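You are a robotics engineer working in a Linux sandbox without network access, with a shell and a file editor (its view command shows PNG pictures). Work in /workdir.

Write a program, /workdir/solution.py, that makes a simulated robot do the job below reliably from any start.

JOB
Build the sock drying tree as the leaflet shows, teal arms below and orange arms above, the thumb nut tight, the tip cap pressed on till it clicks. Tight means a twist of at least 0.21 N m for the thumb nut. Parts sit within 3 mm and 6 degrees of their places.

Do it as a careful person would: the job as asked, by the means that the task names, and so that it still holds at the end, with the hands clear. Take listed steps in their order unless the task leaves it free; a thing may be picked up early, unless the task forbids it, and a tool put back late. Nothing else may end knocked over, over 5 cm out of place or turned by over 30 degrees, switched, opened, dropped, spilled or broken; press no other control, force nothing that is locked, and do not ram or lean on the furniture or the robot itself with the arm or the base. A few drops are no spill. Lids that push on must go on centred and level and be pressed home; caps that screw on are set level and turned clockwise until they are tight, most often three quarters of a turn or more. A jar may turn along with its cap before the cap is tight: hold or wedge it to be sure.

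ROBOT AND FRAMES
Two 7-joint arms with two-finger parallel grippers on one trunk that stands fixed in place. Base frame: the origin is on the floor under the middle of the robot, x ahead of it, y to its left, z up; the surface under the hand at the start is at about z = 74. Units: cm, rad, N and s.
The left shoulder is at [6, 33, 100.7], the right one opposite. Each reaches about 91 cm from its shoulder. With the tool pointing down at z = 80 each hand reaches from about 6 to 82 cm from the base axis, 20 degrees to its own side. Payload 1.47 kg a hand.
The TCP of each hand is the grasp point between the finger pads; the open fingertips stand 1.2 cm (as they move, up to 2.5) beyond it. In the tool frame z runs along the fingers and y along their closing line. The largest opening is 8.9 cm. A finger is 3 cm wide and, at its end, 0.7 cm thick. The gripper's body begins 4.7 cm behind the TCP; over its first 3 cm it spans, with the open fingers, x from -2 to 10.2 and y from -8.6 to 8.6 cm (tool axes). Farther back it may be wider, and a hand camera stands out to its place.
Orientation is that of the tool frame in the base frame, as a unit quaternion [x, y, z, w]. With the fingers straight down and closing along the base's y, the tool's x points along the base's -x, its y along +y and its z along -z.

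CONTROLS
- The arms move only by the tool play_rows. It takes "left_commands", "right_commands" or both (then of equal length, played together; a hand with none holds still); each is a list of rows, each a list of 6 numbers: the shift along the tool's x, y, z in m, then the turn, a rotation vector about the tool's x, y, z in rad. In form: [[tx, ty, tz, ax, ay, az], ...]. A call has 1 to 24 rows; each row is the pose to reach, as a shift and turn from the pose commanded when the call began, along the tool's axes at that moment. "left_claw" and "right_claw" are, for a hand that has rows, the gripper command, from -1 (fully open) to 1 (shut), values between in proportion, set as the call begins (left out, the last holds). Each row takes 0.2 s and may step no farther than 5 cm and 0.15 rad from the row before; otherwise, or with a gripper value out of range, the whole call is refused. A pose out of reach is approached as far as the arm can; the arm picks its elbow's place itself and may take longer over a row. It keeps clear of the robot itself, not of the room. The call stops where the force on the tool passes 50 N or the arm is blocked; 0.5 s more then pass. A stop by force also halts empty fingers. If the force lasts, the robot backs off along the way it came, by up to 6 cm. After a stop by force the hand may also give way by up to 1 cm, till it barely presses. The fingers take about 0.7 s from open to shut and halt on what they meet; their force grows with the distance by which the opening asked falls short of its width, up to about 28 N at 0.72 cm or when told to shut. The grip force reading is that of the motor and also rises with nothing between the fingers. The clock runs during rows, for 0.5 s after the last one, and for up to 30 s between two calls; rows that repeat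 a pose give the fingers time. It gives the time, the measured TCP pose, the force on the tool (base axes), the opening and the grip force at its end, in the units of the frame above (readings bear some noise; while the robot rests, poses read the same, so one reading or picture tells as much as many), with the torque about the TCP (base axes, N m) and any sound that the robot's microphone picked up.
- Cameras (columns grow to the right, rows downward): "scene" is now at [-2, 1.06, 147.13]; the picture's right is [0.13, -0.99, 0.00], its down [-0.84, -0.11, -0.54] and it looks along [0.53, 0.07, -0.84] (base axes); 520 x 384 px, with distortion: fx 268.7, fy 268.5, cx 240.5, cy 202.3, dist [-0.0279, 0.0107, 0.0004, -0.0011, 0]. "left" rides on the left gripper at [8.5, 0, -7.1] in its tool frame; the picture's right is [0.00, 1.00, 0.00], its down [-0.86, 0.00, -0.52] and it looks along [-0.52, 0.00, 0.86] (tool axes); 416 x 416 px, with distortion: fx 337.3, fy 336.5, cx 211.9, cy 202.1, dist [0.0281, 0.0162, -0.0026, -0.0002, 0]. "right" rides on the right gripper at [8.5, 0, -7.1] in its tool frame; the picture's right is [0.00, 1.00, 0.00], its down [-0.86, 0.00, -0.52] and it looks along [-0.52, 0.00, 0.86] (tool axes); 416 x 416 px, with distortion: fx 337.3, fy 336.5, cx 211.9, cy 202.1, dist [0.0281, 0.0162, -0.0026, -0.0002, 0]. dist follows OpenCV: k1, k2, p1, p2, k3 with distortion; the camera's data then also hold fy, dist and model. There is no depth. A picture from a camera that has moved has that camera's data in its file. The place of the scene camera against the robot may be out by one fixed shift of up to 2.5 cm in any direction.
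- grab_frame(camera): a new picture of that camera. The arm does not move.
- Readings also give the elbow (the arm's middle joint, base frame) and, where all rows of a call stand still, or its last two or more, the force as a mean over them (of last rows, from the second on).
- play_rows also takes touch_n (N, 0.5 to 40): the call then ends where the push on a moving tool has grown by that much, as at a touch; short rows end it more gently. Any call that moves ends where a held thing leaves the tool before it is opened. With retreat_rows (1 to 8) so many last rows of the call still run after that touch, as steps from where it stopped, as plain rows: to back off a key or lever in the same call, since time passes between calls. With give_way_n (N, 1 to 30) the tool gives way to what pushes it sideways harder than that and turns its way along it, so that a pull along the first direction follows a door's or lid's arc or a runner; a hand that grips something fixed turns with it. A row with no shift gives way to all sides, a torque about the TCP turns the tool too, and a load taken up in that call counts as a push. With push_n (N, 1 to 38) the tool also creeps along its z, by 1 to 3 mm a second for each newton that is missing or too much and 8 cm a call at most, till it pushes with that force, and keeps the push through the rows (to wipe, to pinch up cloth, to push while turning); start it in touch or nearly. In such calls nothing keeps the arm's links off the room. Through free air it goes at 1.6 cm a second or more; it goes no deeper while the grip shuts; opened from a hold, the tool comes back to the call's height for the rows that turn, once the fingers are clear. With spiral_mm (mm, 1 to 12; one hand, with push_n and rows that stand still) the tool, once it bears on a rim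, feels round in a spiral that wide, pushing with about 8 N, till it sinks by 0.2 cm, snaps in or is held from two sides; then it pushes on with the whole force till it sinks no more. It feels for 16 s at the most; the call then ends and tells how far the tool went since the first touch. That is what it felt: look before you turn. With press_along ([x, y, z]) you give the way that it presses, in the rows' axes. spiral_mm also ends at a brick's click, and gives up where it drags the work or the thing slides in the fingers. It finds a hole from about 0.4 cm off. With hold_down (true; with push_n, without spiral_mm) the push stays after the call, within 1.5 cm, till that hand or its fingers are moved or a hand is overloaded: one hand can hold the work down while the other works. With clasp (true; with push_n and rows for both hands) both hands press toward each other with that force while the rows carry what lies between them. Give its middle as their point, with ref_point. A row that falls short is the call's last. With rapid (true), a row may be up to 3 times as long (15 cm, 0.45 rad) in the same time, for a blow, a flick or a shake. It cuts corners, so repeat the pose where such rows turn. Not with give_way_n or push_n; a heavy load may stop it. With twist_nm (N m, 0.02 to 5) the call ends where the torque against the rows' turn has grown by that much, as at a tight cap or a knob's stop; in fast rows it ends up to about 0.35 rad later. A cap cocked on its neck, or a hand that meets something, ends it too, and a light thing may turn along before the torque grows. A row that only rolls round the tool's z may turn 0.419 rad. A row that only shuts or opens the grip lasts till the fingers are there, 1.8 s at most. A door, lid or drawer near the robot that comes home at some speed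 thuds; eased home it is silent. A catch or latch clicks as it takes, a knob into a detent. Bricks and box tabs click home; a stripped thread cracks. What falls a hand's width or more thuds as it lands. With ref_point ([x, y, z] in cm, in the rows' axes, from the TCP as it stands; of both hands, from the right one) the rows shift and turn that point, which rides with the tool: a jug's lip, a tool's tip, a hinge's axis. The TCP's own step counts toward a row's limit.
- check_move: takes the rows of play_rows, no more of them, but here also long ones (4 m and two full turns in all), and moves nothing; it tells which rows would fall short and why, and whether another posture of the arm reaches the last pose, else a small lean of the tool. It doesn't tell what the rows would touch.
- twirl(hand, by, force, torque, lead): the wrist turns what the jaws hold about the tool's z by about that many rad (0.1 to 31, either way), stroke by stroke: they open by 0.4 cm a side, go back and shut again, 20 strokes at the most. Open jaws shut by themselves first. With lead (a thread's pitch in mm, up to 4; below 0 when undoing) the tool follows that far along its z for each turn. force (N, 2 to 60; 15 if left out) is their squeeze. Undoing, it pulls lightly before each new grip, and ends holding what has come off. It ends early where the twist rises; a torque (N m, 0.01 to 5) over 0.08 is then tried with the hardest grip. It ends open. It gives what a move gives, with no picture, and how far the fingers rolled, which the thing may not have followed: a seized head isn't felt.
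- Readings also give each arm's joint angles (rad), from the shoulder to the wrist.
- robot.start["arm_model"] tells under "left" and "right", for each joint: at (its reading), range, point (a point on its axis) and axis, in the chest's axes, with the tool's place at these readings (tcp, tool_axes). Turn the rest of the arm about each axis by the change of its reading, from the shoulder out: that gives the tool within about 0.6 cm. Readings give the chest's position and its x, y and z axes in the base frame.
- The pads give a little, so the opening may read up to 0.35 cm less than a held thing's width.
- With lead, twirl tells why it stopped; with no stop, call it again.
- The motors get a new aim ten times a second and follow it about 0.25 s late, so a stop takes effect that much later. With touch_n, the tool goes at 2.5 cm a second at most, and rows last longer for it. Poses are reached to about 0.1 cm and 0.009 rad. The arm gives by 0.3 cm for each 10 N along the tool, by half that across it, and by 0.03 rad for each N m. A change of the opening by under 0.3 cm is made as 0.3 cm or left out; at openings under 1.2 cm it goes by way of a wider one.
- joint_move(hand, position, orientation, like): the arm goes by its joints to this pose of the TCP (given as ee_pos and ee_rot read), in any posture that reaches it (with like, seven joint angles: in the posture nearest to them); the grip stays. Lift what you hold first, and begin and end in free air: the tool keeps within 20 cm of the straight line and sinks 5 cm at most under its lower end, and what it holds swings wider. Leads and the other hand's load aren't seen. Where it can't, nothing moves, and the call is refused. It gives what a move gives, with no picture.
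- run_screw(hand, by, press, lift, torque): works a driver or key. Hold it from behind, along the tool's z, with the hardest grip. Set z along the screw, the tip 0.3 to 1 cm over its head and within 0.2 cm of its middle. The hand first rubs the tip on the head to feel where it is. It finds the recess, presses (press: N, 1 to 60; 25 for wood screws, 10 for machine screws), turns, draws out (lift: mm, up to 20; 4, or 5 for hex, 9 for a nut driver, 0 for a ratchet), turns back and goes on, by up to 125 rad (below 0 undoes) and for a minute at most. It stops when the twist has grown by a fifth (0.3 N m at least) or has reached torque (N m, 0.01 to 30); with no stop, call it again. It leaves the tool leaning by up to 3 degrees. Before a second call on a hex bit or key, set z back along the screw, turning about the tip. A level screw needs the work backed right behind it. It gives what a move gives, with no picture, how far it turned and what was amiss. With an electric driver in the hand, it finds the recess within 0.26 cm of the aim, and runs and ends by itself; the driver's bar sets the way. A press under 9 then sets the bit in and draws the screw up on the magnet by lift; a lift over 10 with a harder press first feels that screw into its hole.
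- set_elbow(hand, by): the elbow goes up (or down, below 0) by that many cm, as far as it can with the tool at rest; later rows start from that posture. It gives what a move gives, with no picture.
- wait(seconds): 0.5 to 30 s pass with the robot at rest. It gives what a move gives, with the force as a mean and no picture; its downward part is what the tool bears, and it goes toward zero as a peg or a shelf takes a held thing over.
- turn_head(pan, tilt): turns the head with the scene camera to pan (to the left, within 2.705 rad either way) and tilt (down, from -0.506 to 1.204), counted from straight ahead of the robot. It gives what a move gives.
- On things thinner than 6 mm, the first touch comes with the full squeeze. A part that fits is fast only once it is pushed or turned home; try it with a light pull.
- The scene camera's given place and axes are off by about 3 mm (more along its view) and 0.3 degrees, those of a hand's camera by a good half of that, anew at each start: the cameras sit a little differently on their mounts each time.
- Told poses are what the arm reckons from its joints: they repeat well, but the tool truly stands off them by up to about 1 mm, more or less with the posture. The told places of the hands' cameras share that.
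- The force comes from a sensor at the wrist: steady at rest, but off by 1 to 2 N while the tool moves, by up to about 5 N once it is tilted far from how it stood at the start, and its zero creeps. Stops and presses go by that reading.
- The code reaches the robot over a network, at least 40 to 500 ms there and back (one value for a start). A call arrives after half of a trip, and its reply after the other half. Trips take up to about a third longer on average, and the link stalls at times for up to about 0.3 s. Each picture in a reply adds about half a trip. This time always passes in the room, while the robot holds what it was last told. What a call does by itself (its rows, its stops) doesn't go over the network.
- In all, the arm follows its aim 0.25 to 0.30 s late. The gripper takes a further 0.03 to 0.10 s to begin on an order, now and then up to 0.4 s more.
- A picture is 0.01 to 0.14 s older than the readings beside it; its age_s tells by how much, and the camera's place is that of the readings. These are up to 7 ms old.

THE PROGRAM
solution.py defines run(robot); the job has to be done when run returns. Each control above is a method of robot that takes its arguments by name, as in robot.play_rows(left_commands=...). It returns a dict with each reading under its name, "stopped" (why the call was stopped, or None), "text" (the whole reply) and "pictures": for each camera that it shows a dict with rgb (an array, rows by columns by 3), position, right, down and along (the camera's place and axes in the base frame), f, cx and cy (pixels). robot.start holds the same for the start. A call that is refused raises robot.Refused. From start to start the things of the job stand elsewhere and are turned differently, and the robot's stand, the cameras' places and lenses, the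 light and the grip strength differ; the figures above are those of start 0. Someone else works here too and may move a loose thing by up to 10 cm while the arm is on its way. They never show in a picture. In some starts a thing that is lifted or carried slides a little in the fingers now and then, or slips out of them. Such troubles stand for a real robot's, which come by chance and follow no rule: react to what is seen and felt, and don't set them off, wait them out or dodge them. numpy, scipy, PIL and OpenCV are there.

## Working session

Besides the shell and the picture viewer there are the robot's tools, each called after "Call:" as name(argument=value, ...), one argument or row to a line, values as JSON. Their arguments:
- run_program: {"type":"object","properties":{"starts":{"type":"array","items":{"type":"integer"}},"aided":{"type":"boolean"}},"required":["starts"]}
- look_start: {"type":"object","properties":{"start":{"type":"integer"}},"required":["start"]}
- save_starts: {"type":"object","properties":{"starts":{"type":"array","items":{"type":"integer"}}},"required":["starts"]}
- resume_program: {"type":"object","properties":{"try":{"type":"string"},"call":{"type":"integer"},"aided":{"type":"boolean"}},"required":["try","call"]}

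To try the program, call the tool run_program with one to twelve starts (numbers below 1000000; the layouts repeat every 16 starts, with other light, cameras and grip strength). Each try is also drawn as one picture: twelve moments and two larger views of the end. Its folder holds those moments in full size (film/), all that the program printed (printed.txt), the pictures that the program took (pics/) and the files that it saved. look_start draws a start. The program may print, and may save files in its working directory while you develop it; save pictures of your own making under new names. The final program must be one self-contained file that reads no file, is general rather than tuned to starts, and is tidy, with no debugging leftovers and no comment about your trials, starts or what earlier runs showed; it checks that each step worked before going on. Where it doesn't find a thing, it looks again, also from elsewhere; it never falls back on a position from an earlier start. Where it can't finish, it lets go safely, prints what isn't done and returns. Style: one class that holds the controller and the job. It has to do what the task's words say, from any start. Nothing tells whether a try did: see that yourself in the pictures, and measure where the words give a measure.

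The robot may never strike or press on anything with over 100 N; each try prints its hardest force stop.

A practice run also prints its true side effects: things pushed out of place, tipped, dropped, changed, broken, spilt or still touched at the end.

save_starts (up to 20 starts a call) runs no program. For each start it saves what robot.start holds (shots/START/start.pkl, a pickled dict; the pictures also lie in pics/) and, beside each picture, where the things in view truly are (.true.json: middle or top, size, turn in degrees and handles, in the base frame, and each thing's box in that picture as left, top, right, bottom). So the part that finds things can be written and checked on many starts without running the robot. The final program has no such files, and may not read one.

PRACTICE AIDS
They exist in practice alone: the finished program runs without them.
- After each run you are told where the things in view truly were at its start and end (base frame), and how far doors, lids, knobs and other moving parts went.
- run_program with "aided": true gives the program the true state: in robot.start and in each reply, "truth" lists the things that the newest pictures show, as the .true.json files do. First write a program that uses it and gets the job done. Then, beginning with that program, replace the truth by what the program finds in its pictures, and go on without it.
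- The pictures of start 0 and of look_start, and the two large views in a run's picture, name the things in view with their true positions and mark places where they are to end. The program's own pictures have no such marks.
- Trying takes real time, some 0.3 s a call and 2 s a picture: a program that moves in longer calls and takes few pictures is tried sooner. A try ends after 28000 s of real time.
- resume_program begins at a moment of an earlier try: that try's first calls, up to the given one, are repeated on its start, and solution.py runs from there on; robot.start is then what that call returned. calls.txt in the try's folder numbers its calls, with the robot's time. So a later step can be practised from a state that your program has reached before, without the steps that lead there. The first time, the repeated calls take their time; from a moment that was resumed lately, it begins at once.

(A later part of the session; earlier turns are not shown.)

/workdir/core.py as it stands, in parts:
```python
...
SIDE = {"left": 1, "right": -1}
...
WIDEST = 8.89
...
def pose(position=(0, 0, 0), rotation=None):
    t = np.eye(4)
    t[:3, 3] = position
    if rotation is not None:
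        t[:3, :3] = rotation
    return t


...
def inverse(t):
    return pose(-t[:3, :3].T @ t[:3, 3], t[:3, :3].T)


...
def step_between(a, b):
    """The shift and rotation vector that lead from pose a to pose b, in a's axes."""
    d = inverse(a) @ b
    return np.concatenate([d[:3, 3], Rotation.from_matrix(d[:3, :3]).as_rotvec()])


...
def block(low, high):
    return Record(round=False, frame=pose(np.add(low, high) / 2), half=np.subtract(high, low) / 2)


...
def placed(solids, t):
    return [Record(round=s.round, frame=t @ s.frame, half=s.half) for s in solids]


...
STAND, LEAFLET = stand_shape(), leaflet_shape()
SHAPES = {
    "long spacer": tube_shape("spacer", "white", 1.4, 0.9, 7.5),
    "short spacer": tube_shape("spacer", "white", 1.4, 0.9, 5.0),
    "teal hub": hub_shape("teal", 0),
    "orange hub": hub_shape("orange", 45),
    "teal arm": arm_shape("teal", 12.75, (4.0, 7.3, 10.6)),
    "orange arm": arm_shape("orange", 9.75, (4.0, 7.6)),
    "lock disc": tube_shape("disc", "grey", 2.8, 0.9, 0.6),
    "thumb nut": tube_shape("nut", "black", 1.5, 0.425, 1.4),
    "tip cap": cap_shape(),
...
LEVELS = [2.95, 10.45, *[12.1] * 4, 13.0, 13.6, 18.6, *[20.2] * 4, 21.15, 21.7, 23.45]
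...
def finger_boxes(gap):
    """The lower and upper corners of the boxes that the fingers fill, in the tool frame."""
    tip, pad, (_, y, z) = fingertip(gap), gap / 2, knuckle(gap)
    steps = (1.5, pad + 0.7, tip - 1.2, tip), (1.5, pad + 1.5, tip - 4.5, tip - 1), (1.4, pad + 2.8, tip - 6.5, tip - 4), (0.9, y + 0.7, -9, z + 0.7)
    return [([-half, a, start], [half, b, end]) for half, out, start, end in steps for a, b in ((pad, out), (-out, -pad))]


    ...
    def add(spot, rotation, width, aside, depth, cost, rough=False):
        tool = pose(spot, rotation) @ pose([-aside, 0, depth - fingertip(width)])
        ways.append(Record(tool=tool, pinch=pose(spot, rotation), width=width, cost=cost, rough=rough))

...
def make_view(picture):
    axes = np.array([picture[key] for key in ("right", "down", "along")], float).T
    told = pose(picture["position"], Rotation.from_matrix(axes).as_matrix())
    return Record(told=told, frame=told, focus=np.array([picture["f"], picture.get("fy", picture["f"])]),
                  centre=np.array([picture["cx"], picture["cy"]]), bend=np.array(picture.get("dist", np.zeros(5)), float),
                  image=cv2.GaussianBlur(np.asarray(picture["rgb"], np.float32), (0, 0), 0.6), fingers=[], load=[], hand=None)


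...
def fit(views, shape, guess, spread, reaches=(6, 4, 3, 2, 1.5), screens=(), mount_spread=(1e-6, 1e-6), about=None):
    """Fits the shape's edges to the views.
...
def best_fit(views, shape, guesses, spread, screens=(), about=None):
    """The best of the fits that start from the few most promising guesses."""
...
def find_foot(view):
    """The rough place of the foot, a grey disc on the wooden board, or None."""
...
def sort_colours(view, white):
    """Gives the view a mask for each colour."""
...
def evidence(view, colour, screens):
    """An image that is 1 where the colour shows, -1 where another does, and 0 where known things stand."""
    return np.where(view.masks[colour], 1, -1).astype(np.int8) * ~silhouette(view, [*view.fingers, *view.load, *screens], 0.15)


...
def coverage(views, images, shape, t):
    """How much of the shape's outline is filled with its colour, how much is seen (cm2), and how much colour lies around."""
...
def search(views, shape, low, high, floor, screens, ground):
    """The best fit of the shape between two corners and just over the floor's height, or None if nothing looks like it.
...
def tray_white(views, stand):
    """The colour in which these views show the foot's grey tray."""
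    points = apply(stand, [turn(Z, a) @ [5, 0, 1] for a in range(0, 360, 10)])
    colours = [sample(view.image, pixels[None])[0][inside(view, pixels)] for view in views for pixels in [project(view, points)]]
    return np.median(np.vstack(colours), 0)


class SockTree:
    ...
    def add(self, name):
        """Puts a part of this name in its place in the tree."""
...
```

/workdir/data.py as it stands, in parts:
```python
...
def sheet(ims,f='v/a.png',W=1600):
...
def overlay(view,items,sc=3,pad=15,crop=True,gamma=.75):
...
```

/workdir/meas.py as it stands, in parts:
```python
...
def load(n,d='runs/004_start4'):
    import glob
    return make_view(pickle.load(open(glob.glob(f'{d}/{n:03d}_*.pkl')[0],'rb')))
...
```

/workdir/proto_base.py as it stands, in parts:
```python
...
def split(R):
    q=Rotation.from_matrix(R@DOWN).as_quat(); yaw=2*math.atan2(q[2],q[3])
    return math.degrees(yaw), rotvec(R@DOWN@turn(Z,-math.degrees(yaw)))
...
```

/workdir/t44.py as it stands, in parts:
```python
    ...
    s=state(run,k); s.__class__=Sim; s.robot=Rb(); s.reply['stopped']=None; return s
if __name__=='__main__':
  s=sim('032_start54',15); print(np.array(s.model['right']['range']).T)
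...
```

```bash
cd /workdir; cat t77.py; cat src/b_vision.py
```

```text
from data import *
import sys
fs=sorted(glob.glob(f'runs/{sys.argv[1]}/pics/*.png'),key=lambda f:int(f.split('/')[-1].split('_')[0]))[int(sys.argv[2]):int(sys.argv[3])]
ims=[]
for f in fs:
    im=np.ascontiguousarray(cv2.resize(cv2.imread(f),(200,200),interpolation=cv2.INTER_AREA)[::-1,::-1]); im=(255*(im/255)**.75).astype(np.uint8)
    cv2.putText(im,f.split('/')[-1][:-7],(2,195),0,.6,(0,255,255),2); ims.append(im)
sheet(ims,W=2000)


# ------------------------------------------------------------------ vision

def make_view(picture):
    axes = np.array([picture[key] for key in ("right", "down", "along")], float).T
    told = pose(picture["position"], Rotation.from_matrix(axes).as_matrix())
    return Record(told=told, frame=told, focus=np.array([picture["f"], picture.get("fy", picture["f"])]),
                  centre=np.array([picture["cx"], picture["cy"]]), bend=np.array(picture.get("dist", np.zeros(5)), float),
                  image=cv2.GaussianBlur(np.asarray(picture["rgb"], np.float32), (0, 0), 0.6), fingers=[], load=[], hand=None)


def project(view, points):
    q = apply(inverse(view.frame), points)
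    depth = np.maximum(q[..., 2], 0.5)
    x, y = q[..., 0] / depth, q[..., 1] / depth
    k1, k2, p1, p2, k3 = view.bend
    r2 = np.minimum(x * x + y * y, 2.0)
    gain = 1 + r2 * (k1 + r2 * (k2 + r2 * k3))
    bent = [x * gain + 2 * p1 * x * y + p2 * (r2 + 2 * x * x), y * gain + 2 * p2 * x * y + p1 * (r2 + 2 * y * y)]
    return np.stack(bent, -1) * view.focus + view.centre


def inside(view, pixels, border=0):
    return ((pixels > border) & (pixels < np.array(view.image.shape[1::-1]) - 1 - border)).all(-1)


def sample(image, pixels):
    pixels = pixels.astype(np.float32)
    return cv2.remap(image, pixels[..., 0], pixels[..., 1], cv2.INTER_CUBIC, borderMode=cv2.BORDER_REPLICATE)


def contour(shape, eye):
    """The shape's edges and limbs that the eye sees: points, tangents, outward normals, and which are outline."""
    p, tangent, a, b, bevel = np.split(shape.edges, [3, 6, 9, 12], axis=1)
    sight = unit(eye - p)
    facing_a, facing_b = (a * sight).sum(1), (b * sight).sum(1)
    outline = facing_a * facing_b < 0
    normal = unit(np.cross(tangent, sight))
    normal *= np.where((normal * np.where(outline[:, None], a + b, b)).sum(1) < 0, -1, 1)[:, None]
    p = p + bevel * np.where(outline[:, None], normal, unit(a + b))
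    keep = outline | ((facing_a > 0.1) & (facing_b > 0.1) & (bevel[:, 0] == 0))
    keep &= np.abs((tangent * sight).sum(1)) < 0.93
    keep[keep] = ~hidden((p + 0.06 * unit(a + b))[keep], eye, shape.solids)
    pieces = [[column[keep] for column in (p, tangent, normal, outline)]]
    r, z, nr, nz = shape.profile.T
    cosine = (r * nr + (z - eye[2]) * nz) / (nr * max(math.hypot(eye[0], eye[1]), 1e-6))
    ok = np.abs(cosine) < 1
    for sign in (-1, 1):
        angle = math.atan2(eye[1], eye[0]) + sign * np.arccos(cosine[ok])
        out = np.stack([np.cos(angle), np.sin(angle), 0 * angle], 1)
        q, m = out * r[ok, None] + Z * z[ok, None], out * nr[ok, None] + Z * nz[ok, None]
        pieces.append([q, unit(np.cross(m, eye - q)), m, np.ones(len(q), bool)])
    return [np.concatenate(column) for column in zip(*pieces)]


def expected_edges(view, shape, t, screens):
    """Where the picture should show the edges of the shape at pose t."""
    eye = view.frame[:3, 3]
    p, tangent, out, outline = contour(shape, apply(inverse(t), eye))
    pixels = project(view, apply(t, p))
    along = unit(project(view, apply(t, p + 0.01 * tangent)) - pixels)
    normal = along[:, ::-1] * [1, -1]
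    normal *= np.sign(((project(view, apply(t, p + 0.01 * out)) - pixels) * normal).sum(1))[:, None]
    ok = inside(view, pixels, 4)
    ok[ok] = ~hidden(apply(t, p[ok]), eye, [*view.fingers, *view.load, *screens])
    return Record(points=p[ok], pixels=pixels[ok], along=along[ok], normal=normal[ok], outline=outline[ok])


def find_edges(view, shape, t, reach, screens):
    """Adds to the expected edges how far off, in pixels, the picture's edges lie, and how clear they are."""
    e = expected_edges(view, shape, t, screens)
    e.offset = e.weight = np.zeros(0)
    if len(e.points):
        s = np.arange(-reach - 1, reach + 1.1, 0.5)
        line = e.pixels[:, None] + s[None, :, None] * e.normal[:, None]
        profile = sum(sample(view.image, line + k * e.along[:, None]) for k in (-1, 0, 1)) / 3
        slope = np.linalg.norm(profile[:, 2:] - profile[:, :-2], axis=2)
        peaks = (slope[:, 1:-1] >= slope[:, 2:]) & (slope[:, 1:-1] > slope[:, :-2])
        score = peaks * slope[:, 1:-1] * np.exp(-(s[2:-2] / reach) ** 2)
        k, rows = score.argmax(1) + 1, np.arange(len(score))
        before, top, after = slope[rows, k - 1], slope[rows, k], slope[rows, k + 1]
        e.weight = np.clip((top - 2) / 8, 0, 1) * (score.max(1) > 0)
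        e.offset = np.where(e.weight > 0, s[k + 1] + 0.25 * (before - after) / np.minimum(before - 2 * top + after, -1e-9), 0)
    return e


def fit(views, shape, guess, spread, reaches=(6, 4, 3, 2, 1.5), screens=(), mount_spread=(1e-6, 1e-6), about=None):
    """Fits the shape's edges to the views.

    spread tells how far the guess may be off (cm, degrees), along and about its own axes or those of the pose about.
    mount_spread tells the same of the views' camera on its mount, which is then fitted too.
    """
    spread = np.concatenate([spread[:3], np.radians(spread[3:]), [mount_spread[0]] * 3, [math.radians(mount_spread[1])] * 3,
                             [0.025] * 3 * len(views)])
    about = guess if about is None else about
    x, frames, local = np.zeros(len(spread)), [v.frame for v in views], np.linalg.solve(about, guess)
    for reach in reaches:
        axes = about @ step_pose(x[:6])
        t = axes @ local
        rows, found = [], []
        for k, (view, frame) in enumerate(zip(views, frames)):
            shift = slice(12 + 3 * k, 15 + 3 * k)
            view.frame = pose(x[shift]) @ frame @ step_pose(x[6:12])
            e = find_edges(view, shape, t, reach, screens)
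            world = apply(t, e.points)
            slope = np.stack([((project(view, world + 0.01 * axis) - e.pixels) * e.normal).sum(1) / 0.01 for axis in (X, Y, Z)], 1)
            own, seen = slope @ axes[:3, :3], slope @ view.frame[:3, :3]
            row = np.zeros((len(world), len(x)))
            row[:, :12] = np.hstack([own, np.cross(apply(local, e.points), own), -seen,
                                     -np.cross(apply(inverse(view.frame), world), seen)])
            row[:, shift] = -slope
            e.tolerance = np.maximum(0.7, 0.03 * view.focus[0] / np.linalg.norm(world - view.frame[:3, 3], axis=1))
            rows.append(row)
            found.append(e)
            view.frame = frame
        jacobian = np.vstack(rows)
        offset, weight, tolerance = (np.concatenate([getattr(e, key) for e in found]) for key in ("offset", "weight", "tolerance"))
        change = np.zeros(len(x))
        for scale in (reach / 1.5, reach / 3, reach / 5, reach / 5):
            trust = weight / (1 + ((offset - jacobian @ change) / scale) ** 2) / max(0.6, reach / 3) ** 2
            normal = jacobian.T @ (jacobian * trust[:, None]) + np.diag(spread ** -2)
            change = np.linalg.solve(normal, jacobian.T @ (trust * offset) - x / spread ** 2)
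        x += change
    agree = (weight > 0.15) & (np.abs(offset - jacobian @ change) < tolerance)
    return Record(pose=about @ step_pose(x[:6]) @ local, mount=step_pose(x[6:12]), count=len(agree),
                  match=agree.sum() / max(len(agree), 1), error=np.sqrt(np.diag(np.linalg.inv(normal))[:6]))


def best_fit(views, shape, guesses, spread, screens=(), about=None):
    """The best of the fits that start from the few most promising guesses."""
    def promise(t):
        edges = [find_edges(view, shape, t, 5, screens) for view in views]
        return sum((e.weight / (1 + (e.offset / 2.5) ** 2)).sum() for e in edges) / (10 + sum(len(e.weight) for e in edges))

    starts = [guesses[0], *sorted(guesses[1:], key=promise)[-4:]]
    results = [fit(views, shape, t, spread, (8, 6, 4, 3, 2, 1.5), screens, about=about) for t in starts]
    return max(results, key=lambda result: result.match + 0.04 * (result is results[0]))


def find_foot(view):
    """The rough place of the foot, a grey disc on the wooden board, or None."""
    xs, ys = np.arange(15, 80, 0.5), np.arange(-45, 45, 0.5)
    grid = np.stack([*np.meshgrid(xs, ys, indexing="ij"), np.full((len(xs), len(ys)), BOARD_TOP + 1.5)], -1)
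    pixels = project(view, grid)
    colour = np.log(sample(view.image, pixels).clip(0) + 5)
    warmth = (colour[..., 0] - colour[..., 2]) * inside(view, pixels)
    radius = np.hypot(*np.mgrid[-13:13.1:0.5, -13:13.1:0.5])
    disc, around = radius < 8, (radius > 9) & (radius < 12.5)
    score = cv2.filter2D(warmth, -1, around / around.sum() - disc / disc.sum(), borderType=cv2.BORDER_REPLICATE)
    best = np.unravel_index(score.argmax(), score.shape)
    return np.array([*grid[best][:2], BOARD_TOP]) if score[best] > 0.25 else None


# Each tint is a stretch in the plane of log(red / green) and log(blue / green).
TINTS = {"teal": ((-1.4, 0.0), (-0.36, 0.03)), "table": ((-0.33, -0.14), (-0.2, -0.2)), "neutral": ((-0.05, 0.08), (0.05, -0.07)),
         "wood": ((0.05, -0.3), (0.34, -0.5)), "orange": ((0.52, -0.5), (0.7, -1.2)), "yellow": ((0.18, -0.8), (0.27, -1.4))}
CUBE = np.array(list(itertools.product((-1, 1), repeat=3)))
CAN = np.array([[math.cos(a), math.sin(a), z] for a in np.arange(20) * math.pi / 10 for z in (-1, 1)])


def sort_colours(view, white):
    """Gives the view a mask for each colour."""
    colour = np.log((cv2.GaussianBlur(view.image, (0, 0), 0.6) + 1) / (white + 1)).astype(np.float32)
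    tint, light = colour[..., [0, 2]] - colour[..., 1:2], colour.mean(-1)
    distances = []
    for a, b in np.array(list(TINTS.values()), np.float32):
        along = (((tint - a) @ (b - a)) / ((b - a) @ (b - a))).clip(0, 1)
        distances.append(((tint - a - along[..., None] * (b - a)) ** 2).sum(-1))
    nearest = np.argmin(distances, 0)
    view.masks = {name: nearest == k for k, name in enumerate(TINTS)}
    red, blue, glare = tint[..., 0], tint[..., 1], light > -0.6
    view.masks["orange"] |= glare & (red > 0.22) & (red + blue > 0.11)
    view.masks["teal"] |= glare & (red < -0.17) & (blue > 0.2 * red)
    neutral = view.masks["neutral"]
    view.masks.update(white=neutral & (light > -1.1), grey=neutral & (light > -1.5), black=neutral & (light < -0.55))


def silhouette(view, solids, grow=0.0):
    mask = np.zeros(view.image.shape[:2], np.uint8)
    for s in solids:
        pixels = project(view, apply(s.frame, (CAN if s.round else CUBE) * (s.half + grow)))
        cv2.fillConvexPoly(mask, cv2.convexHull(np.round(pixels * 8).astype(np.int32)), 1, shift=3)
    return mask > 0


def evidence(view, colour, screens):
    """An image that is 1 where the colour shows, -1 where another does, and 0 where known things stand."""
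    return np.where(view.masks[colour], 1, -1).astype(np.int8) * ~silhouette(view, [*view.fingers, *view.load, *screens], 0.15)


def votes(views, images, points):
    """The sum of the evidence for each point, and the number of views that see it."""
    total, count = np.zeros((2, *points.shape[:-1]), np.float32)
    for view, image in zip(views, images):
        pixels = project(view, points)
        ok = inside(view, pixels)
        column, row = np.round(pixels[ok]).astype(int).T
        total[ok] += image[row, column]
        count[ok] += image[row, column] != 0
    return total, count


def coverage(views, images, shape, t):
    """How much of the shape's outline is filled with its colour, how much is seen (cm2), and how much colour lies around."""
    filled = seen = spilt = around = 1e-6
    for view, image in zip(views, images):
        area = (np.linalg.norm(t[:3, 3] - view.frame[:3, 3]) / view.focus[0]) ** 2
        solids = placed(shape.solids, t)
        body, whole = silhouette(view, solids[:2], -0.06), silhouette(view, solids, 0.15)
        rim, clips = image[silhouette(view, solids[:2], 0.6) & ~whole], image[whole & ~body]
        filled += area * ((image[body] > 0).sum() + 0.25 * (clips > 0).sum())
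        seen += area * ((image[body] != 0).sum() + 0.1 * (clips != 0).sum())
        spilt, around = spilt + area * (rim > 0).sum(), around + area * (rim != 0).sum()
    return filled / seen, seen, spilt / around


def floor_plan(views, images, low, high, floor):
    """Seen from above between two corners: the places, and how surely the colour stands on the floor at each."""
    xs, ys, zs = np.arange(low[0], high[0], 0.4), np.arange(low[1], high[1], 0.4), floor + np.arange(0.5, 5.6, 0.6)
    grid = np.stack(np.meshgrid(xs, ys, zs, indexing="ij"), -1).astype(np.float32)
    total, count = votes(views, images, grid)
    return grid[:, :, 0, :2], (total / (count + 0.6)).max(2).clip(0)


def footprints(places, plan, length, width, count):
    """The likeliest middles and headings of a bar in the plan, or of a disc if it has no length."""
    reach = round((max(length, width) / 2 + 1.2) / 0.4)
    u, v = np.mgrid[-reach:reach + 1, -reach:reach + 1] * 0.4
    headings, scores = np.arange(0, 180, 5 if length else 180), []
    for a in np.radians(headings):
        along, across = np.abs(u * math.cos(a) + v * math.sin(a)), np.abs(v * math.cos(a) - u * math.sin(a))
        outside = np.maximum(along - length / 2, across - width / 2) if length else np.hypot(u, v) - width / 2
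        body, rim = (0.5 - outside / 0.4).clip(0, 1), (outside > 0.4) & (outside < 1.2)
        scores.append(cv2.filter2D(plan, -1, body / body.sum() - 0.8 * rim / rim.sum(), borderType=cv2.BORDER_CONSTANT))
    best, heading, found = np.max(scores, 0), headings[np.argmax(scores, 0)], []
    while len(found) < count and best.max() > 0.15:
        cell = np.unravel_index(best.argmax(), best.shape)
        found.append((places[cell], heading[cell]))
        best[np.linalg.norm(places - places[cell], axis=2) < 2.0] = 0
    return found


def look_alikes(shape, t):
    """Poses in which the shape has much the same outline as at pose t."""
    if shape.kind == "arm":
        middle = pose([shape.length / 2 - 0.38, 0, 0.4])
        return [t @ middle @ spin(Z, a) @ spin(X, b) @ inverse(middle) for a in (0, 180) for b in (0, 90, 180, 270)]
    if shape.kind == "hub":
        return [t @ spin(Z, a) for a in range(0, 90, 15)]
    if shape.kind == "cap":
        turns = [(0, 0), (0, 180), *((a, 90) for a in range(0, 360, 30))]
        return [t] + [pose(apply(t, -Z * low), turn(Z, a) @ turn(X, b)) @ pose(Z * low) for a, b in turns for low in (0, 0.17, 0.34)]
    return [t]


def resting_poses(shape, floor, places, plan):
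    """For each likely place in the plan, the poses in which the shape may rest there."""
    if shape.kind == "arm":
        ways = look_alikes(shape, pose([0.38 - shape.length / 2, 0, -0.4]))
        for place, heading in footprints(places, plan, shape.length, 1.1, 3):
            yield [pose([*place, z], turn(Z, heading) @ turn(Y, pitch)) @ way
                   for z in floor + np.arange(0.5, 5.6, 0.4) for pitch in range(-42, 43, 7) for way in ways]
        return
    leans = [np.eye(3)] + [turn(turn(Z, a) @ X, lean) for lean in (14, 25, 37) for a in range(0, 360, 45)]
    for place, _ in footprints(places, plan, 0, shape.width, 3):
        yield [pose([*place, floor + z + shape.height / 2], lean) for z in (0, 0.7, 1.2, 2.0, 2.8)
               for lean in (leans if shape.height < 2 else leans[:1])]
    if shape.height > 1:
        for place, heading in footprints(places, plan, shape.height, shape.width, 2):
            yield [pose([*place, floor + z + shape.width / 2], turn(Z, heading) @ turn(Y, 90)) for z in (0, 1.2, 2.4)]


def likelihood(views, images, shape, t, ground):
    """Near 1 if the shape at pose t matches its colour in the views and rests on the ground."""
    filled, seen, spilt = coverage(views, images, shape, t)
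    gap = clearance(moved(shape.balls, t), ground)
    sunk, afloat, overturned = np.clip(-gap - 0.3, 0, 0.8), np.clip(gap - 0.3, 0, 0.5), t[2, 2] < -0.7
    return (filled - spilt) * min(1, seen / 2) - 0.5 * sunk - 0.3 * afloat - 0.08 * overturned


def peg_shows(view, shape, t, screens):
    """Above 0 if the view shows the bar's own tint where an arm at pose t has its peg, below 0 if it shows the background."""
    eye = view.frame[:3, 3]
    facing = unit(apply(inverse(t @ shape.solids[0].frame), eye))[1]
    side, screens = np.sign(facing), [*view.fingers, *view.load, *screens, *placed(shape.solids[:1], t)]

    def tints(xs, y, zs, more=()):
        points = apply(t, list(itertools.product(xs, [side * y], zs)))
        pixels = project(view, points)
        return unit(sample(view.image, pixels[None])[0] + 3)[inside(view, pixels, 2) & ~hidden(points, eye, [*screens, *more])]

    flank = tints(np.linspace(0, shape.length - 0.8, 40), 0.5, [0.3])
    peg = tints([-0.2, 0, 0.2], 0.2, np.linspace(-0.3, -1.2, 7))
    around = tints(np.linspace(-1.1, 0.8, 9), 0.2, np.linspace(-0.3, -2.3, 9), placed([block([-0.55, -0.55, -1.6], [0.55, 0.55, 0])], t))
    if abs(facing) < 0.25 or min(len(flank), len(around)) < 6:
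        return 0.0
    contrast = np.median(flank, 0) - np.median(around, 0)
    strength = contrast @ contrast + 1e-9
    alike = ((peg - np.median(around, 0)) @ contrast / strength).clip(0, 1)
    return (alike - 0.4).sum() / (len(peg) + 3) * strength / (strength + 0.0025)


def hole_shows(view, t):
    """Above 0 if the view shows a dark spot where a cap at pose t has its hole, below 0 if it shows one elsewhere on it."""
    eye, light = apply(inverse(t), view.frame[:3, 3]), view.image[..., 0]
    size = math.ceil(1.2 * view.focus[0] / np.linalg.norm(eye))
    dark = light < 0.72 * cv2.morphologyEx(light, cv2.MORPH_CLOSE, cv2.getStructuringElement(cv2.MORPH_ELLIPSE, (size, size)))
    dark &= silhouette(view, placed([drum(0.7, -1.05, 0.7)], t))
    hole = silhouette(view, placed([drum(0.5, -1.1, -1.0)], t)) & (eye[2] < -1)
    return ((dark & hole).sum() - (dark & ~hole).sum()) / size ** 2


def best_views(views, images, points, count=5):
    """The few views that show the points best, from different sides."""
    total = [votes([view], [image], points)[1].mean() for view, image in zip(views, images)]
    lines = np.array([view.frame[:3, 3] - points.mean(0) for view in views])
    worth, chosen = np.array(total) / np.linalg.norm(lines, axis=1), []
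    while len(chosen) < count and worth.max() > 0:
        chosen.append(worth.argmax())
        worth = worth * np.linalg.norm(unit(lines) - unit(lines[chosen[-1]]), axis=1).clip(0, 0.6)
    return [views[k] for k in chosen], [images[k] for k in chosen]


def search(views, shape, low, high, floor, screens, ground):
    """The best fit of the shape between two corners and just over the floor's height, or None if nothing looks like it.

    The fit is sure if it matches well and, for an arm, shows at which end the peg is.
    """
    all_images = [evidence(view, shape.colour, screens) for view in views]
    core, found = shape.balls[shape.balls[:, 3] > 0.8 * shape.balls[:, 3].max(), :3], []

    def judge(guess, spread, reaches):
        result = fit(near, shape, guess, spread, reaches, screens)
        result.score = likelihood(near, images, shape, result.pose, ground) + 0.5 * result.match
        result.sure = result.score > 1.1 and result.error[:3].max() < 0.13
        if shape.kind == "cap":
            result.score += 0.5 * np.mean([hole_shows(view, result.pose) for view in near])
        return result

    for guesses in resting_poses(shape, floor, *floor_plan(views, all_images, low, high, floor)):
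        total, count = votes(views, all_images, np.array([apply(t, core) for t in guesses]))
        guesses = [guesses[k] for k in np.argsort(-total.sum(1) / (count.sum(1) + len(core)))[:50]]
        near, images = best_views(views, all_images, apply(guesses[0], core))
        if not near:
            continue
        guesses.sort(key=lambda t: -likelihood(near, images, shape, t, ground))
        starts = guesses[:2] + [t for t in guesses[2:] if t[2, 2] > 0.999][:1]
        rough = max((judge(t, [0.5, 0.5, 0.5, 6, 6, 6], (7, 5, 3, 2)) for t in starts), key=lambda r: r.score)
        if rough.score > 0.4:
            found += [judge(t, [0.3, 0.3, 0.3, 6, 6, 10], (4, 3, 2, 1.5)) for t in look_alikes(shape, rough.pose)]
        if any(result.score > 1.2 for result in found):
            break
    best = max((result for result in found if result.score > 0.8), key=lambda r: r.score, default=None)
    if best is None or shape.kind != "arm":
        return best
    near, images = best_views(views, all_images, apply(best.pose, core))
    found = [judge(t @ pose(X * shift), [0.3, 0.3, 0.3, 6, 6, 10], (4, 3, 2, 1.5))
             for t in (best.pose, best.pose @ pose(X * (shape.length - 0.76), turn(Z, 180))) for shift in (0, -0.4, 0.4, -0.8, 0.8, -1.2, 1.2)]
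    for result in found:
        peg = sum(peg_shows(view, shape, result.pose, screens) for view in near)
        result.score, result.sure = result.score + 0.3 * peg, result.sure and peg > 0.15
    return max(found, key=lambda r: r.score)


def settled(shape, t):
    """The pose, made level where its roll is hard to see: on a round part that lies, and on an arm that seems to lean a little or to hold its clips in the air."""
    if shape.kind in ("spacer", "cap") and abs(t[2, 2]) < 0.7:
        roll = math.degrees(math.atan2(t[2, 0], t[2, 1]))
        return t @ spin(Z, 180 * (shape.kind == "spacer" and abs(roll) > 90) - roll)
    roll, bar = math.degrees(math.atan2(t[2, 1], t[2, 2])), shape.solids[0].frame
    if shape.kind == "arm" and (abs(roll) < 18 or 90 < abs(roll) < 105):
        return t @ bar @ spin(X, 90 * round(roll / 90) - roll) @ inverse(bar)
    return t


def find_leaflet(views, foot, screens):
    """The leaflet's pose, found by where it covers the table behind the board."""
    images = [evidence(view, "table", screens) for view in views]
    heights, widths = np.arange(2, 16, 2), np.linspace(-20, 20, 15)
    within, without = ([[0, y, -rim] for y in widths] + [[0, side * (21 + rim), z] for side in (1, -1) for z in heights] for rim in (-1, 1))
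    points = apply(LEAFLET.lean, within + without)
    guesses = [pose([foot[0] + x, foot[1] + y, TABLE_TOP + 0.48], turn(Z, a))
               for x in range(17, 29) for y in range(-18, 19) for a in range(-12, 13, 3)]
    total = votes(views, images, np.array([apply(t, points) for t in guesses]))[0]
    guess = guesses[(total[:, len(within):].sum(1) - total[:, :len(within)].sum(1)).argmax()]
    return fit(views, LEAFLET, guess, [1, 1, 0.05, 0.05, 0.05, 2], (10, 6, 4, 2), screens).pose


def tray_white(views, stand):
    """The colour in which these views show the foot's grey tray."""
    points = apply(stand, [turn(Z, a) @ [5, 0, 1] for a in range(0, 360, 10)])
    colours = [sample(view.image, pixels[None])[0][inside(view, pixels)] for view in views for pixels in [project(view, points)]]
    return np.median(np.vstack(colours), 0)
```

```bash
cd /workdir && for r in 112 119; do ls runs/051_start$r/pics | wc -l; ls runs/051_start$r/pics | tail -3; grep -n twist_nm runs/051_start$r/calls.txt | cut -c1-60 | awk -F: '{printf "%s ",$1}' | cut -c1-600; echo; done; sed -n 700,705p runs/051_start119/calls.txt | cut -c1-250
```

```text
686
992_right.png
998_left.json
998_left.png

648
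994_left.png
997_left.json
997_left.png

700 1269.3 s play_rows
701 1272.5 s play_rows
702 1273.9 s play_rows
703 1277.1 s play_rows
704 1278.9 s play_rows
705 1281.5 s play_rows
```

```bash
cd /workdir && cat data.py; ls runs/051_start119/pics/*.png | wc -l;  ls runs/051_start119/pics/*.png | sed 's/.*\///' | sort -n | awk '{printf "%s ", $1}' | sed 's/.png//g; s/_left/l/g; s/_right/r/g' | cut -c1-2500; cat runs/051_start119/pics/997_left.json | tr -d ' \n'
```

```text
from core import *
import pickle,glob,json
np.set_printoptions(suppress=True,precision=2,linewidth=220)
def loadview(f):
    p=pickle.load(open(f,'rb')); v=make_view(p); v.frame=p['frame']; v.hand=p['hand']; v.fingers=p["fingers"]; v.load=[]; v.tool=p['tool']; v.truth=p['truth']; v.name=f; v.rgb=p['rgb']; v.saved=p
    return v
def survey(n):
    d=sorted(glob.glob(f'runs/*_start{n}'))[0]; cal=pickle.load(open(d+'/cal.pk','rb'))
    vs=[loadview(f) for f in sorted(glob.glob(d+'/*.pkl'))]
    for v in vs:
        if v.hand: v.frame=v.told@cal['err'][v.hand]
    return vs,cal,json.load(open(f'shots/{n%16}/pics/000_scene.true.json'))['things']
def sheet(ims,f='v/a.png',W=1600):
    rows=[];cur=[];w=0
    for i in ims:
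        if w+i.shape[1]>W and cur: rows.append(cur);cur=[];w=0
        cur.append(i);w+=i.shape[1]
    rows.append(cur); out=[]
    for r in rows:
        H=max(i.shape[0] for i in r); out.append(np.hstack([np.pad(i,((0,H-i.shape[0]),(0,0),(0,0))) for i in r]))
    W=max(a.shape[1] for a in out)
    cv2.imwrite(f,np.vstack([np.pad(a,((0,0),(0,W-a.shape[1]),(0,0))) for a in out]))
def overlay(view,items,sc=3,pad=15,crop=True,gamma=.75):
    px=[expected_edges(view,s,t,()).pixels for s,t in items]; allp=np.vstack(px) if px else np.zeros((0,2))
    H,W=view.image.shape[:2]
    if crop and len(allp): lo=np.clip(allp.min(0)-pad,0,[W,H]).astype(int);hi=np.clip(allp.max(0)+pad,0,[W,H]).astype(int)
    else: lo=np.array([0,0]);hi=np.array([W,H])
    im=(255*(view.rgb[lo[1]:hi[1],lo[0]:hi[0],::-1]/255)**gamma).astype(np.uint8)
    im=cv2.resize(im,None,fx=sc,fy=sc,interpolation=cv2.INTER_CUBIC)
    for q in allp:
        c=(q-lo+0.5)*sc-0.5; cv2.circle(im,(int(c[0]*16),int(c[1]*16)),10,(0,0,255),-1,cv2.LINE_AA,4)
    return np.ascontiguousarray(im[::-1,::-1]) if view.hand else im
324
000l 000r 000_scene 012_scene 015l 019l 022l 026l 029l 035l 038l 042l 045l 049l 056r 059r 063r 066r 069r 073r 076r 080r 083r 087r 095l 098l 105l 112l 121l 125l 128l 133l 140l 149l 152l 156l 159l 164l 168l 175l 185l 188l 193l 200l 209l 213l 217l 229r 230l 233r 251l 254r 263r 269l 272l 278l 296r 301l 310l 313l 316l 321l 333r 336l 344l 349l 352l 356l 373r 377l 384l 388l 391l 398r 401r 405r 411r 420r 423r 426r 431r 438r 447r 450r 453r 457r 464r 472r 475r 478r 482r 493l 497r 505r 509r 512r 517r 528l 532r 540r 543r 546r 550r 559l 562r 570r 573r 576r 580r 590l 593r 602r 606r 609r 623l 626l 639l 642l 645l 648l 652l 658l 666l 670l 684r 692l 702r 710r 716r 763r 767r 770r 776l 779l 782l 785l 788l 791l 799r 803r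 806r 810r 813r 816r 822l 825l 828l 832l 835l 838l 841l 844l 847l 850l 857r 862r 865r 868r 871r 874r 880l 883l 886l 889l 892l 895l 902r 905r 909r 912r 915r 918r 924l 927l 930l 934l 937l 940l 943l 946l 949l 952l 964r 968r 971r 974r 977r 980r 986l 990l 994l 997l 1000l 1003l 1006l 1009l 1012l 1016l 1023r 1027r 1030r 1033r 1036r 1039r 1045l 1048l 1051l 1054l 1057l 1060l 1066r 1070r 1073r 1076r 1079r 1082r 1089l 1092l 1095l 1098l 1101l 1104l 1115r 1119r 1122r 1125r 1128r 1131r 1137l 1140l 1143l 1146l 1149l 1152l 1160r 1167r 1171r 1174r 1177r 1180r 1187l 1190l 1194l 1198l 1201l 1204l 1209l 1215l 1218l 1221l 1224l 1227l 1230l 1233l 1244r 1248r 1252r 1255r 1258r 1261r 1264r 1267r 1270r 1274r 1283l 1286l 1289l 1292l 1295l 1298l 1305r 1312r 1316r 1319r 1322r 1325r 1333l 1336l 1341l 1346l 1349l 1352l 1356l 1359l 1362l 1365l 1371r 1374r 1378r 1381r 1384r 1387r 1393l 1396l 1399l 1403l 1406l 1409l 1412l 1415l 1418l 1421l 1430r 1437r 1441r 1444r 1447r 1450r 1457l 1460l 1463l 1466l 1469l 1472l 1478r 1481r 1484r 1487r 1490r 1493r 1499l 1502l 1507l 1510l 
{"position":[22.55,17.18,121.0],"right":[-0.0427,0.9991,-0.0045],"down":[0.8624,0.0391,0.5046],"along":[0.5044,0.0177,-0.8633],"f":337.3,"cx":211.9,"cy":202.1,"fy":336.5,"dist":[0.0281,0.0162,-0.0026,-0.0002,0],"model":"radial","age_s":0.044}
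```

```bash
cd /workdir && cat > t82.py <<'E'
from data import *
import sys
run=sys.argv[1]; ims=[]
for n in sys.argv[2:]:
    f=glob.glob(f'runs/{run}/pics/{int(n):03d}_*.png')[0]
    im=np.ascontiguousarray(cv2.imread(f)[::-1,::-1]); cv2.putText(im,f.split('/')[-1][:-4],(2,410),0,.6,(0,255,255),2); ims.append(im)
sheet(ims,W=1700)
E
python3 t82.py 051_start119 710 716 763 767 770 776 799 803; ls runs/051_start112/pics/*.png | sed 's/.*\///' | sort -n | awk '{printf "%s ", $1}' | sed 's/.png//g; s/_left/l/g; s/_right/r/g' | cut -c450-1500
```

```text
 436r 443r 450l 453l 458l 467r 470l 478l 483l 486l 498l 501l 504l 507l 512l 518l 526l 529l 532l 536l 542l 551l 557r 560r 564r 571r 581r 585r 588r 593r 605l 609r 617r 620r 623r 627r 638l 642r 649r 653r 656r 660r 672r 675r 687l 696r 699l 702l 706l 712r 715l 722l 728r 731r 735r 748l 751r 758r 762r 765r 768r 783l 786l 791r 794r 798r 804r 811r 816l 819l 828r 834r 880r 884r 887r 893l 896l 900l 903l 906l 909l 918r 922r 925r 928r 931r 934r 937r 940r 943r 947r 955l 959l 962l 965l 968l 971l 977r 980r 983r 986r 989r 992r 998l 1001l 1004l 1007l 1010l 1014l 1021r 1025r 1028r 1031r 1034r 1037r 1044l 1047l 1050l 1053l 1056l 1059l 1066r 1074r 1078r 1081r 1084r 1087r 1093l 1096l 1099l 1102l 1105l 1108l 1113r 1116r 1119r 1122r 1125r 1128r 1131r 1134r 1138r 1142r 1148l 1151l 1154l 1157l 1160l 1163l 1168r 1171r 1174r 1177r 1180r 1183r 1189l 1192l 1195l 1198l 1201l 1204l 1213r 1217r 1220r 1223r 1226r 1229r 1234l 1237l 1240l 1243l 1246l 1249l 1255r 1258r 1261r 1264r 1267r 1270r 1277l 1280l 1283l 1286l 1289l 1292l 1298r 1301r 1305r 1308r 1311r 1314r 1320l 13
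```

View /workdir/v/a.png

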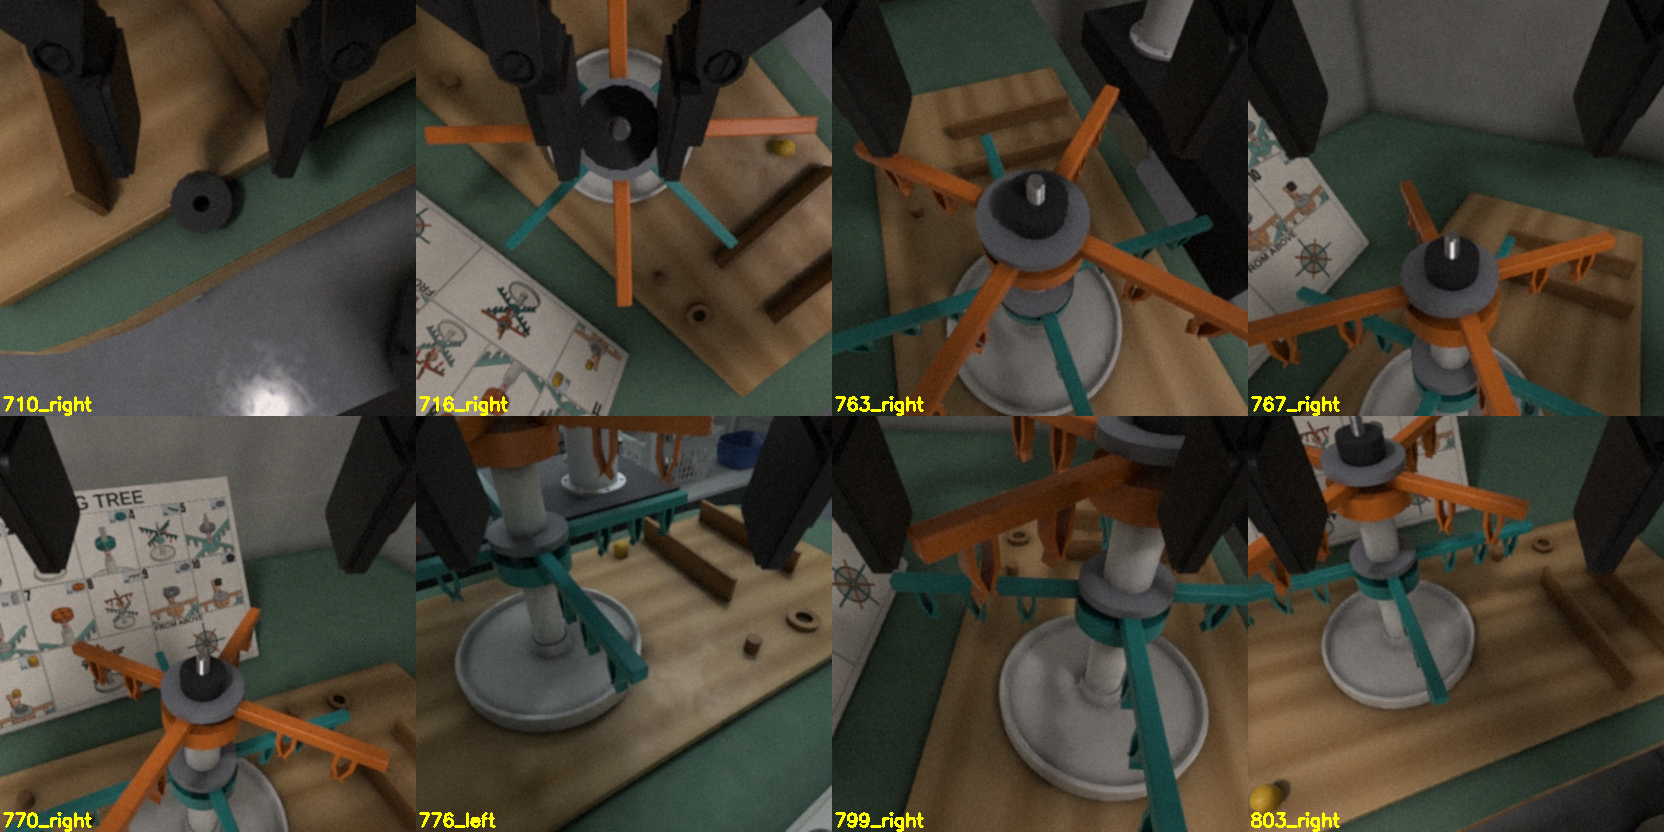

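```bash
cd /workdir && cat > t83.py <<'E'
import glob,re,collections,numpy as np
D=collections.defaultdict(list)
names=["long spacer","teal hub",*["teal arm"]*4,"disc1","short spacer","orange hub",*["orange arm"]*4,"disc2","nut","cap","cap2"]
for f in sorted(glob.glob('runs/0[45]*/log.txt')):
    n=0; last=None; grip=None
    for l in open(f):
        m=re.search(r'confirm step=.*match=([\d.]+) count=(\d+) filled=([\d.]+)',l)
        if m: last=(float(m[1]),int(m[2]),float(m[3]),f.split('/')[1]); 
        if m and n==16: D['cap2'].append(last)
        m=re.search(r'grip views=\d match=([\d.]+) count=(\d+)',l)
        if m and n<16: D['grip '+names[n]].append((float(m[1]),int(m[2]),0,f))
        m=re.match(r'== (\d+)',l)
        if m:
            n=int(m[1])
            if last: D[names[n-1]].append(last)
            last=None
for k,v in sorted(D.items()):
    a=np.array([x[:3] for x in v])
    print(f'{k:18s}',len(v),'match',np.percentile(a[:,0],[0,3,10,50]).round(2),'count',np.percentile(a[:,1],[0,10,50]).round(),'filled',np.percentile(a[:,2],[0,3,10,50]).round(2))
E
python3 t83.py; cat t78.py | head -30
```

```text
cap                54 match [0.72 0.74 0.8  0.91] count [26. 28. 31.] filled [0.69 0.73 0.79 0.82]
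cap2               54 match [0.87 0.89 0.9  1.  ] count [29. 31. 31.] filled [0.79 0.8  0.8  0.84]
disc1              56 match [0.72 0.76 0.78 0.85] count [62. 76. 79.] filled [0.9  0.92 0.94 0.97]
disc2              55 match [0.84 0.85 0.87 0.92] count [86. 87. 89.] filled [0.96 0.97 0.97 0.97]
grip cap           65 match [0.62 0.69 0.71 0.85] count [12. 15. 17.] filled [0. 0. 0. 0.]
grip disc1         58 match [0.35 0.79 0.84 0.92] count [77. 77. 82.] filled [0. 0. 0. 0.]
grip disc2         55 match [0.82 0.83 0.87 0.92] count [77. 77. 81.] filled [0. 0. 0. 0.]
grip long spacer   61 match [0.76 0.79 0.88 0.93] count [28. 78. 82.] filled [0. 0. 0. 0.]
grip nut           55 match [0.7  0.75 0.81 0.89] count [20. 22. 52.] filled [0. 0. 0. 0.]
grip orange arm    238 match [0.48 0.68 0.74 0.84] count [ 14. 100. 142.] filled [0. 0. 0. 0.]
grip orange hub    56 match [0.93 0.95 0.95 0.97] count [131. 139. 150.] filled [0. 0. 0. 0.]
grip short spacer  55 match [0.85 0.88 0.9  0.95] count [60. 62. 66.] filled [0. 0. 0. 0.]
grip teal arm      362 match [0.2  0.72 0.79 0.9 ] count [ 15.  22. 140.] filled [0. 0. 0. 0.]
grip teal hub      79 match [0.65 0.66 0.91 0.95] count [ 72. 129. 147.] filled [0. 0. 0. 0.]
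long spacer        57 match [0.61 0.66 0.7  0.82] count [72. 74. 78.] filled [0.97 0.98 1.   1.03]
nut                55 match [0.62 0.65 0.67 0.74] count [50. 53. 55.] filled [0.74 0.84 0.88 0.93]
orange arm         220 match [0.66 0.79 0.82 0.93] count [72. 80. 80.] filled [0.77 0.79 0.83 0.99]
orange hub         55 match [0.9  0.91 0.93 0.96] count [125. 132. 144.] filled [0.79 0.8  0.82 0.9 ]
short spacer       55 match [0.76 0.82 0.85 0.94] count [60. 64. 75.] filled [0.91 0.94 0.97 1.  ]
teal arm           224 match [0.76 0.86 0.91 0.97] count [ 32.  90. 100.] filled [0.97 0.99 1.   1.01]
teal hub           56 match [0.86 0.92 0.92 0.96] count [106. 116. 132.] filled [0.78 0.8  0.8  0.84]
from t44 import *
s=sim('048_start103',5); print(s.stand[:3,3])
def pv(n):
    f=glob.glob(f'runs/047_start103/pics/{n}_left.png')[0]; p=json.load(open(f[:-3]+'json')); p['rgb']=cv2.imread(f)[...,::-1]
    v=make_view(p); v.frame=v.told@s.mount_error['left']; sort_colours(v,s.white['left']); return v
part=[p for p in s.loose() if p.name=='teal arm'][0]
for p in s.loose():
    if p.pose is not None and np.linalg.norm(s.middle(p)[:2]-[51,44])<14: p.pose=None
for h in SIDE: put(s,h,home(h),WIDEST)
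for a,b in ((406,409),(436,439),(471,474)):
    r=s.locate(part,[pv(a),pv(b)],[51,44],12); print(s.middle(part),part.pose[:3,2],round(r.score,2),r.sure,clearance(moved(part.shape.balls,part.pose),stack(s.ground[:2])))
    pl=s.plan(part,s.rests(part,s.middle(part)),rough=True); print(pl and (pl.grasp.tool[:3,3],pl.cost))
```

```bash
cd /workdir && cat t44.py | head -40; cat > t84.py <<'E'
from data import *
def pv(run,n,cal=None):
    f=glob.glob(f'runs/{run}/pics/{n:03d}_*.png')[0]; p=json.load(open(f[:-3]+'json')); p['rgb']=cv2.imread(f)[...,::-1]
    h=f[:-4].split('_')[-1]; v=make_view(p); v.hand=h; v.rgb=p['rgb']; v.n=n
    p0=pickle.load(open('shots/0/start.pkl','rb'))
    mount=inverse(pose(p0[h+'_ee_pos'],Rotation.from_quat(p0[h+'_ee_rot']).as_matrix()))@make_view(p0['pictures'][h]).told
    v.tool=v.told@inverse(mount)
    v.fingers=placed([block(np.subtract(low, 0.08), np.add(high, 0.08)) for low, high in finger_boxes(WIDEST)], v.tool)
    if cal: v.frame=v.told@cal[h][0]; sort_colours(v,cal[h][1])
    return v
def nums(run,h): return sorted(int(f.split('/')[-1].split('_')[0]) for f in glob.glob(f'runs/{run}/pics/*_{h}.png'))[1:]
def calib(run):
    cal={}
    for h in SIDE:
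        views=[pv(run,n) for n in nums(run,h)[:6]]
        guess=fit(views,STAND,pose(find_foot(views[0])),[1, 1, 0.005, 0.1, 0.1, 0.1], (24, 16, 10, 6)).pose
        r=fit(views, STAND, guess, [0.3, 0.3, 0.07, 0.1, 0.1, 0.1], (8, 6, 4, 3, 2, 1.5, 1.5), mount_spread=(0.2, 0.23))
        for v in views: v.frame=v.told@r.mount
        cal[h]=(r.mount,tray_white(views,r.pose)); cal['stand']=pose(r.pose[:3,3])
    return cal
if __name__=='__main__':
    ims=[]
    for run,ns in (('051_start119',(763,767,770)),('051_start112',(880,884,887))):
        cal=calib(run); st=cal['stand']; print(st[:3,3],cal['left'][1],cal['right'][1])
        sh=SHAPES['thumb nut']; vs=[]
        for n in ns:
            vs.append(pv(run,n,cal))
            scr=[s for nm,k in (('long spacer',0),('teal hub',1),('lock disc',6),('short spacer',7),('orange hub',8),('lock disc',13),('thumb nut',14)) for s in placed(SHAPES[nm].solids,st@pose(Z*(LEVELS[k]+SHAPES[nm].height/2)))]
            r=fit(vs[-1:],STAND,st,[0.15, 0.15, 0.03, 0.01, 0.01, 0.01], (9, 6, 4, 3, 2, 1.5),scr); print('stand',r.match,r.count,r.pose[:3,3])
            if r.match>.6: st=pose([*r.pose[:2,3],st[2,3]])
            seat=st@pose(Z*(LEVELS[14]+.7))
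            r=best_fit(vs,sh,[pose(Z*u)@seat for u in np.arange(0,3.4,.3)],[0.06, 0.06, 0.3, 2, 2, 3],placed(STAND.solids,st)[1:]+scr[:-1])
            print(n,r.match,r.count,coverage(vs,[evidence(v,'black',[]) for v in vs],sh,r.pose),step_between(seat,r.pose))
            v=vs[-1]; ims.append(overlay(v,[(sh,r.pose)],sc=3))
            v2=Record(**v.__dict__); v2.rgb=np.repeat(v.masks['black'][...,None]*200,3,2).astype(np.uint8); ims.append(overlay(v2,[(sh,r.pose)],sc=2))
    sheet(ims)
E
python3 t84.py
```

```text
from t30 import *
class Sim(SockTree):
    def route(s,h,g): return next(s.routes(h,s.aim[h],s.joints(h),g),None)
    def play(s,h,poses,gap=None,**o):
        for t in poses:
            q=s.solve(h,t,s.joints(h))
            if q is None: print('short'); return False
            put(s,h,t,gap,q)
        return True
    def note(s,tag,**k): print('  ',tag,k)
class Rb:
    Refused=KeyError
    def joint_move(_,hand,position,like,orientation):
        put(s,hand,pose(position,Rotation.from_quat(orientation).as_matrix()),None,np.array(like)); print('  joint_move',np.array(like)); return s.reply
def sim(run,k):
    global s
    s=state(run,k); s.__class__=Sim; s.robot=Rb(); s.reply['stopped']=None; return s
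if __name__=='__main__':
  s=sim('032_start54',15); print(np.array(s.model['right']['range']).T)
  for h in SIDE: put(s,h,home(h),WIDEST)
  for n in range(132,137):
    v=loadview(f'runs/032_start54/{n}_right.pkl'); s.reply['right_finger_gap']=WIDEST if n>133 else 3
    print(n,v.tool[:3,3],v.tool[:3,2],s.travel('right',v.tool),s.joints('right'),s.easy_posture('right',v.tool))
  t=time.time(); print(s.travel('right',home('right')),time.time()-t,s.joints('right'))
  print(clearance(moved(s.load_balls('right'),s.aim['right']),s.world('right')))
  for n in range(137,149):
    v=loadview(glob.glob(f'runs/032_start54/{n}_*.pkl')[0]); print(n,v.hand,v.tool[:3,3],v.tool[:3,2])
[44.73  8.2  75.24] [133.46 139.35 141.97] [103.66  99.52  95.86]
stand 0.7339901477832512 203 [44.77  8.19 75.23]
763 0.6111111111111112 54 (np.float64(0.8919654832878428), np.float64(7.877941199830496), np.float64(0.1130513166868608)) [-0.   -0.01 -0.14  0.01 -0.    0.  ]
stand 0.6410256410256411 117 [44.78  8.14 75.24]
767 0.6422018348623854 109 (np.float64(0.8917238520403187), np.float64(15.86292167741584), np.float64(0.13994702953618002)) [ 0.    0.05 -0.08  0.02  0.01  0.  ]
stand 0.5333333333333333 135 [44.81  8.14 75.24]
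770 0.6792452830188679 159 (np.float64(0.8853227713658722), np.float64(23.87318935996083), np.float64(0.11039554729836244)) [ 0.    0.06 -0.05  0.01  0.01  0.  ]
[44.86  3.16 75.28] [129.03 118.15 109.49] [111.17 105.32  97.46]
stand 0.775 200 [44.83  3.14 75.27]
880 0.6481481481481481 54 (np.float64(0.9385078555736842), np.float64(7.884607783274036), np.float64(0.48102340312302905)) [-0.01  0.01 -0.11  0.01 -0.04  0.  ]
stand 0.5210084033613446 119 [44.81  3.02 75.28]
884 0.5327102803738317 107 (np.float64(0.9306612444941876), np.float64(15.853872380859755), np.float64(0.2965259551092318)) [-0.01  0.01 -0.07  0.02 -0.03  0.  ]
stand 0.5447761194029851 134 [44.93  3.11 75.28]
887 0.55625 160 (np.float64(0.9363827439524002), np.float64(23.968760983551974), np.float64(0.33623563349730806)) [-0.    0.01 -0.05  0.02 -0.03  0.  ]
```

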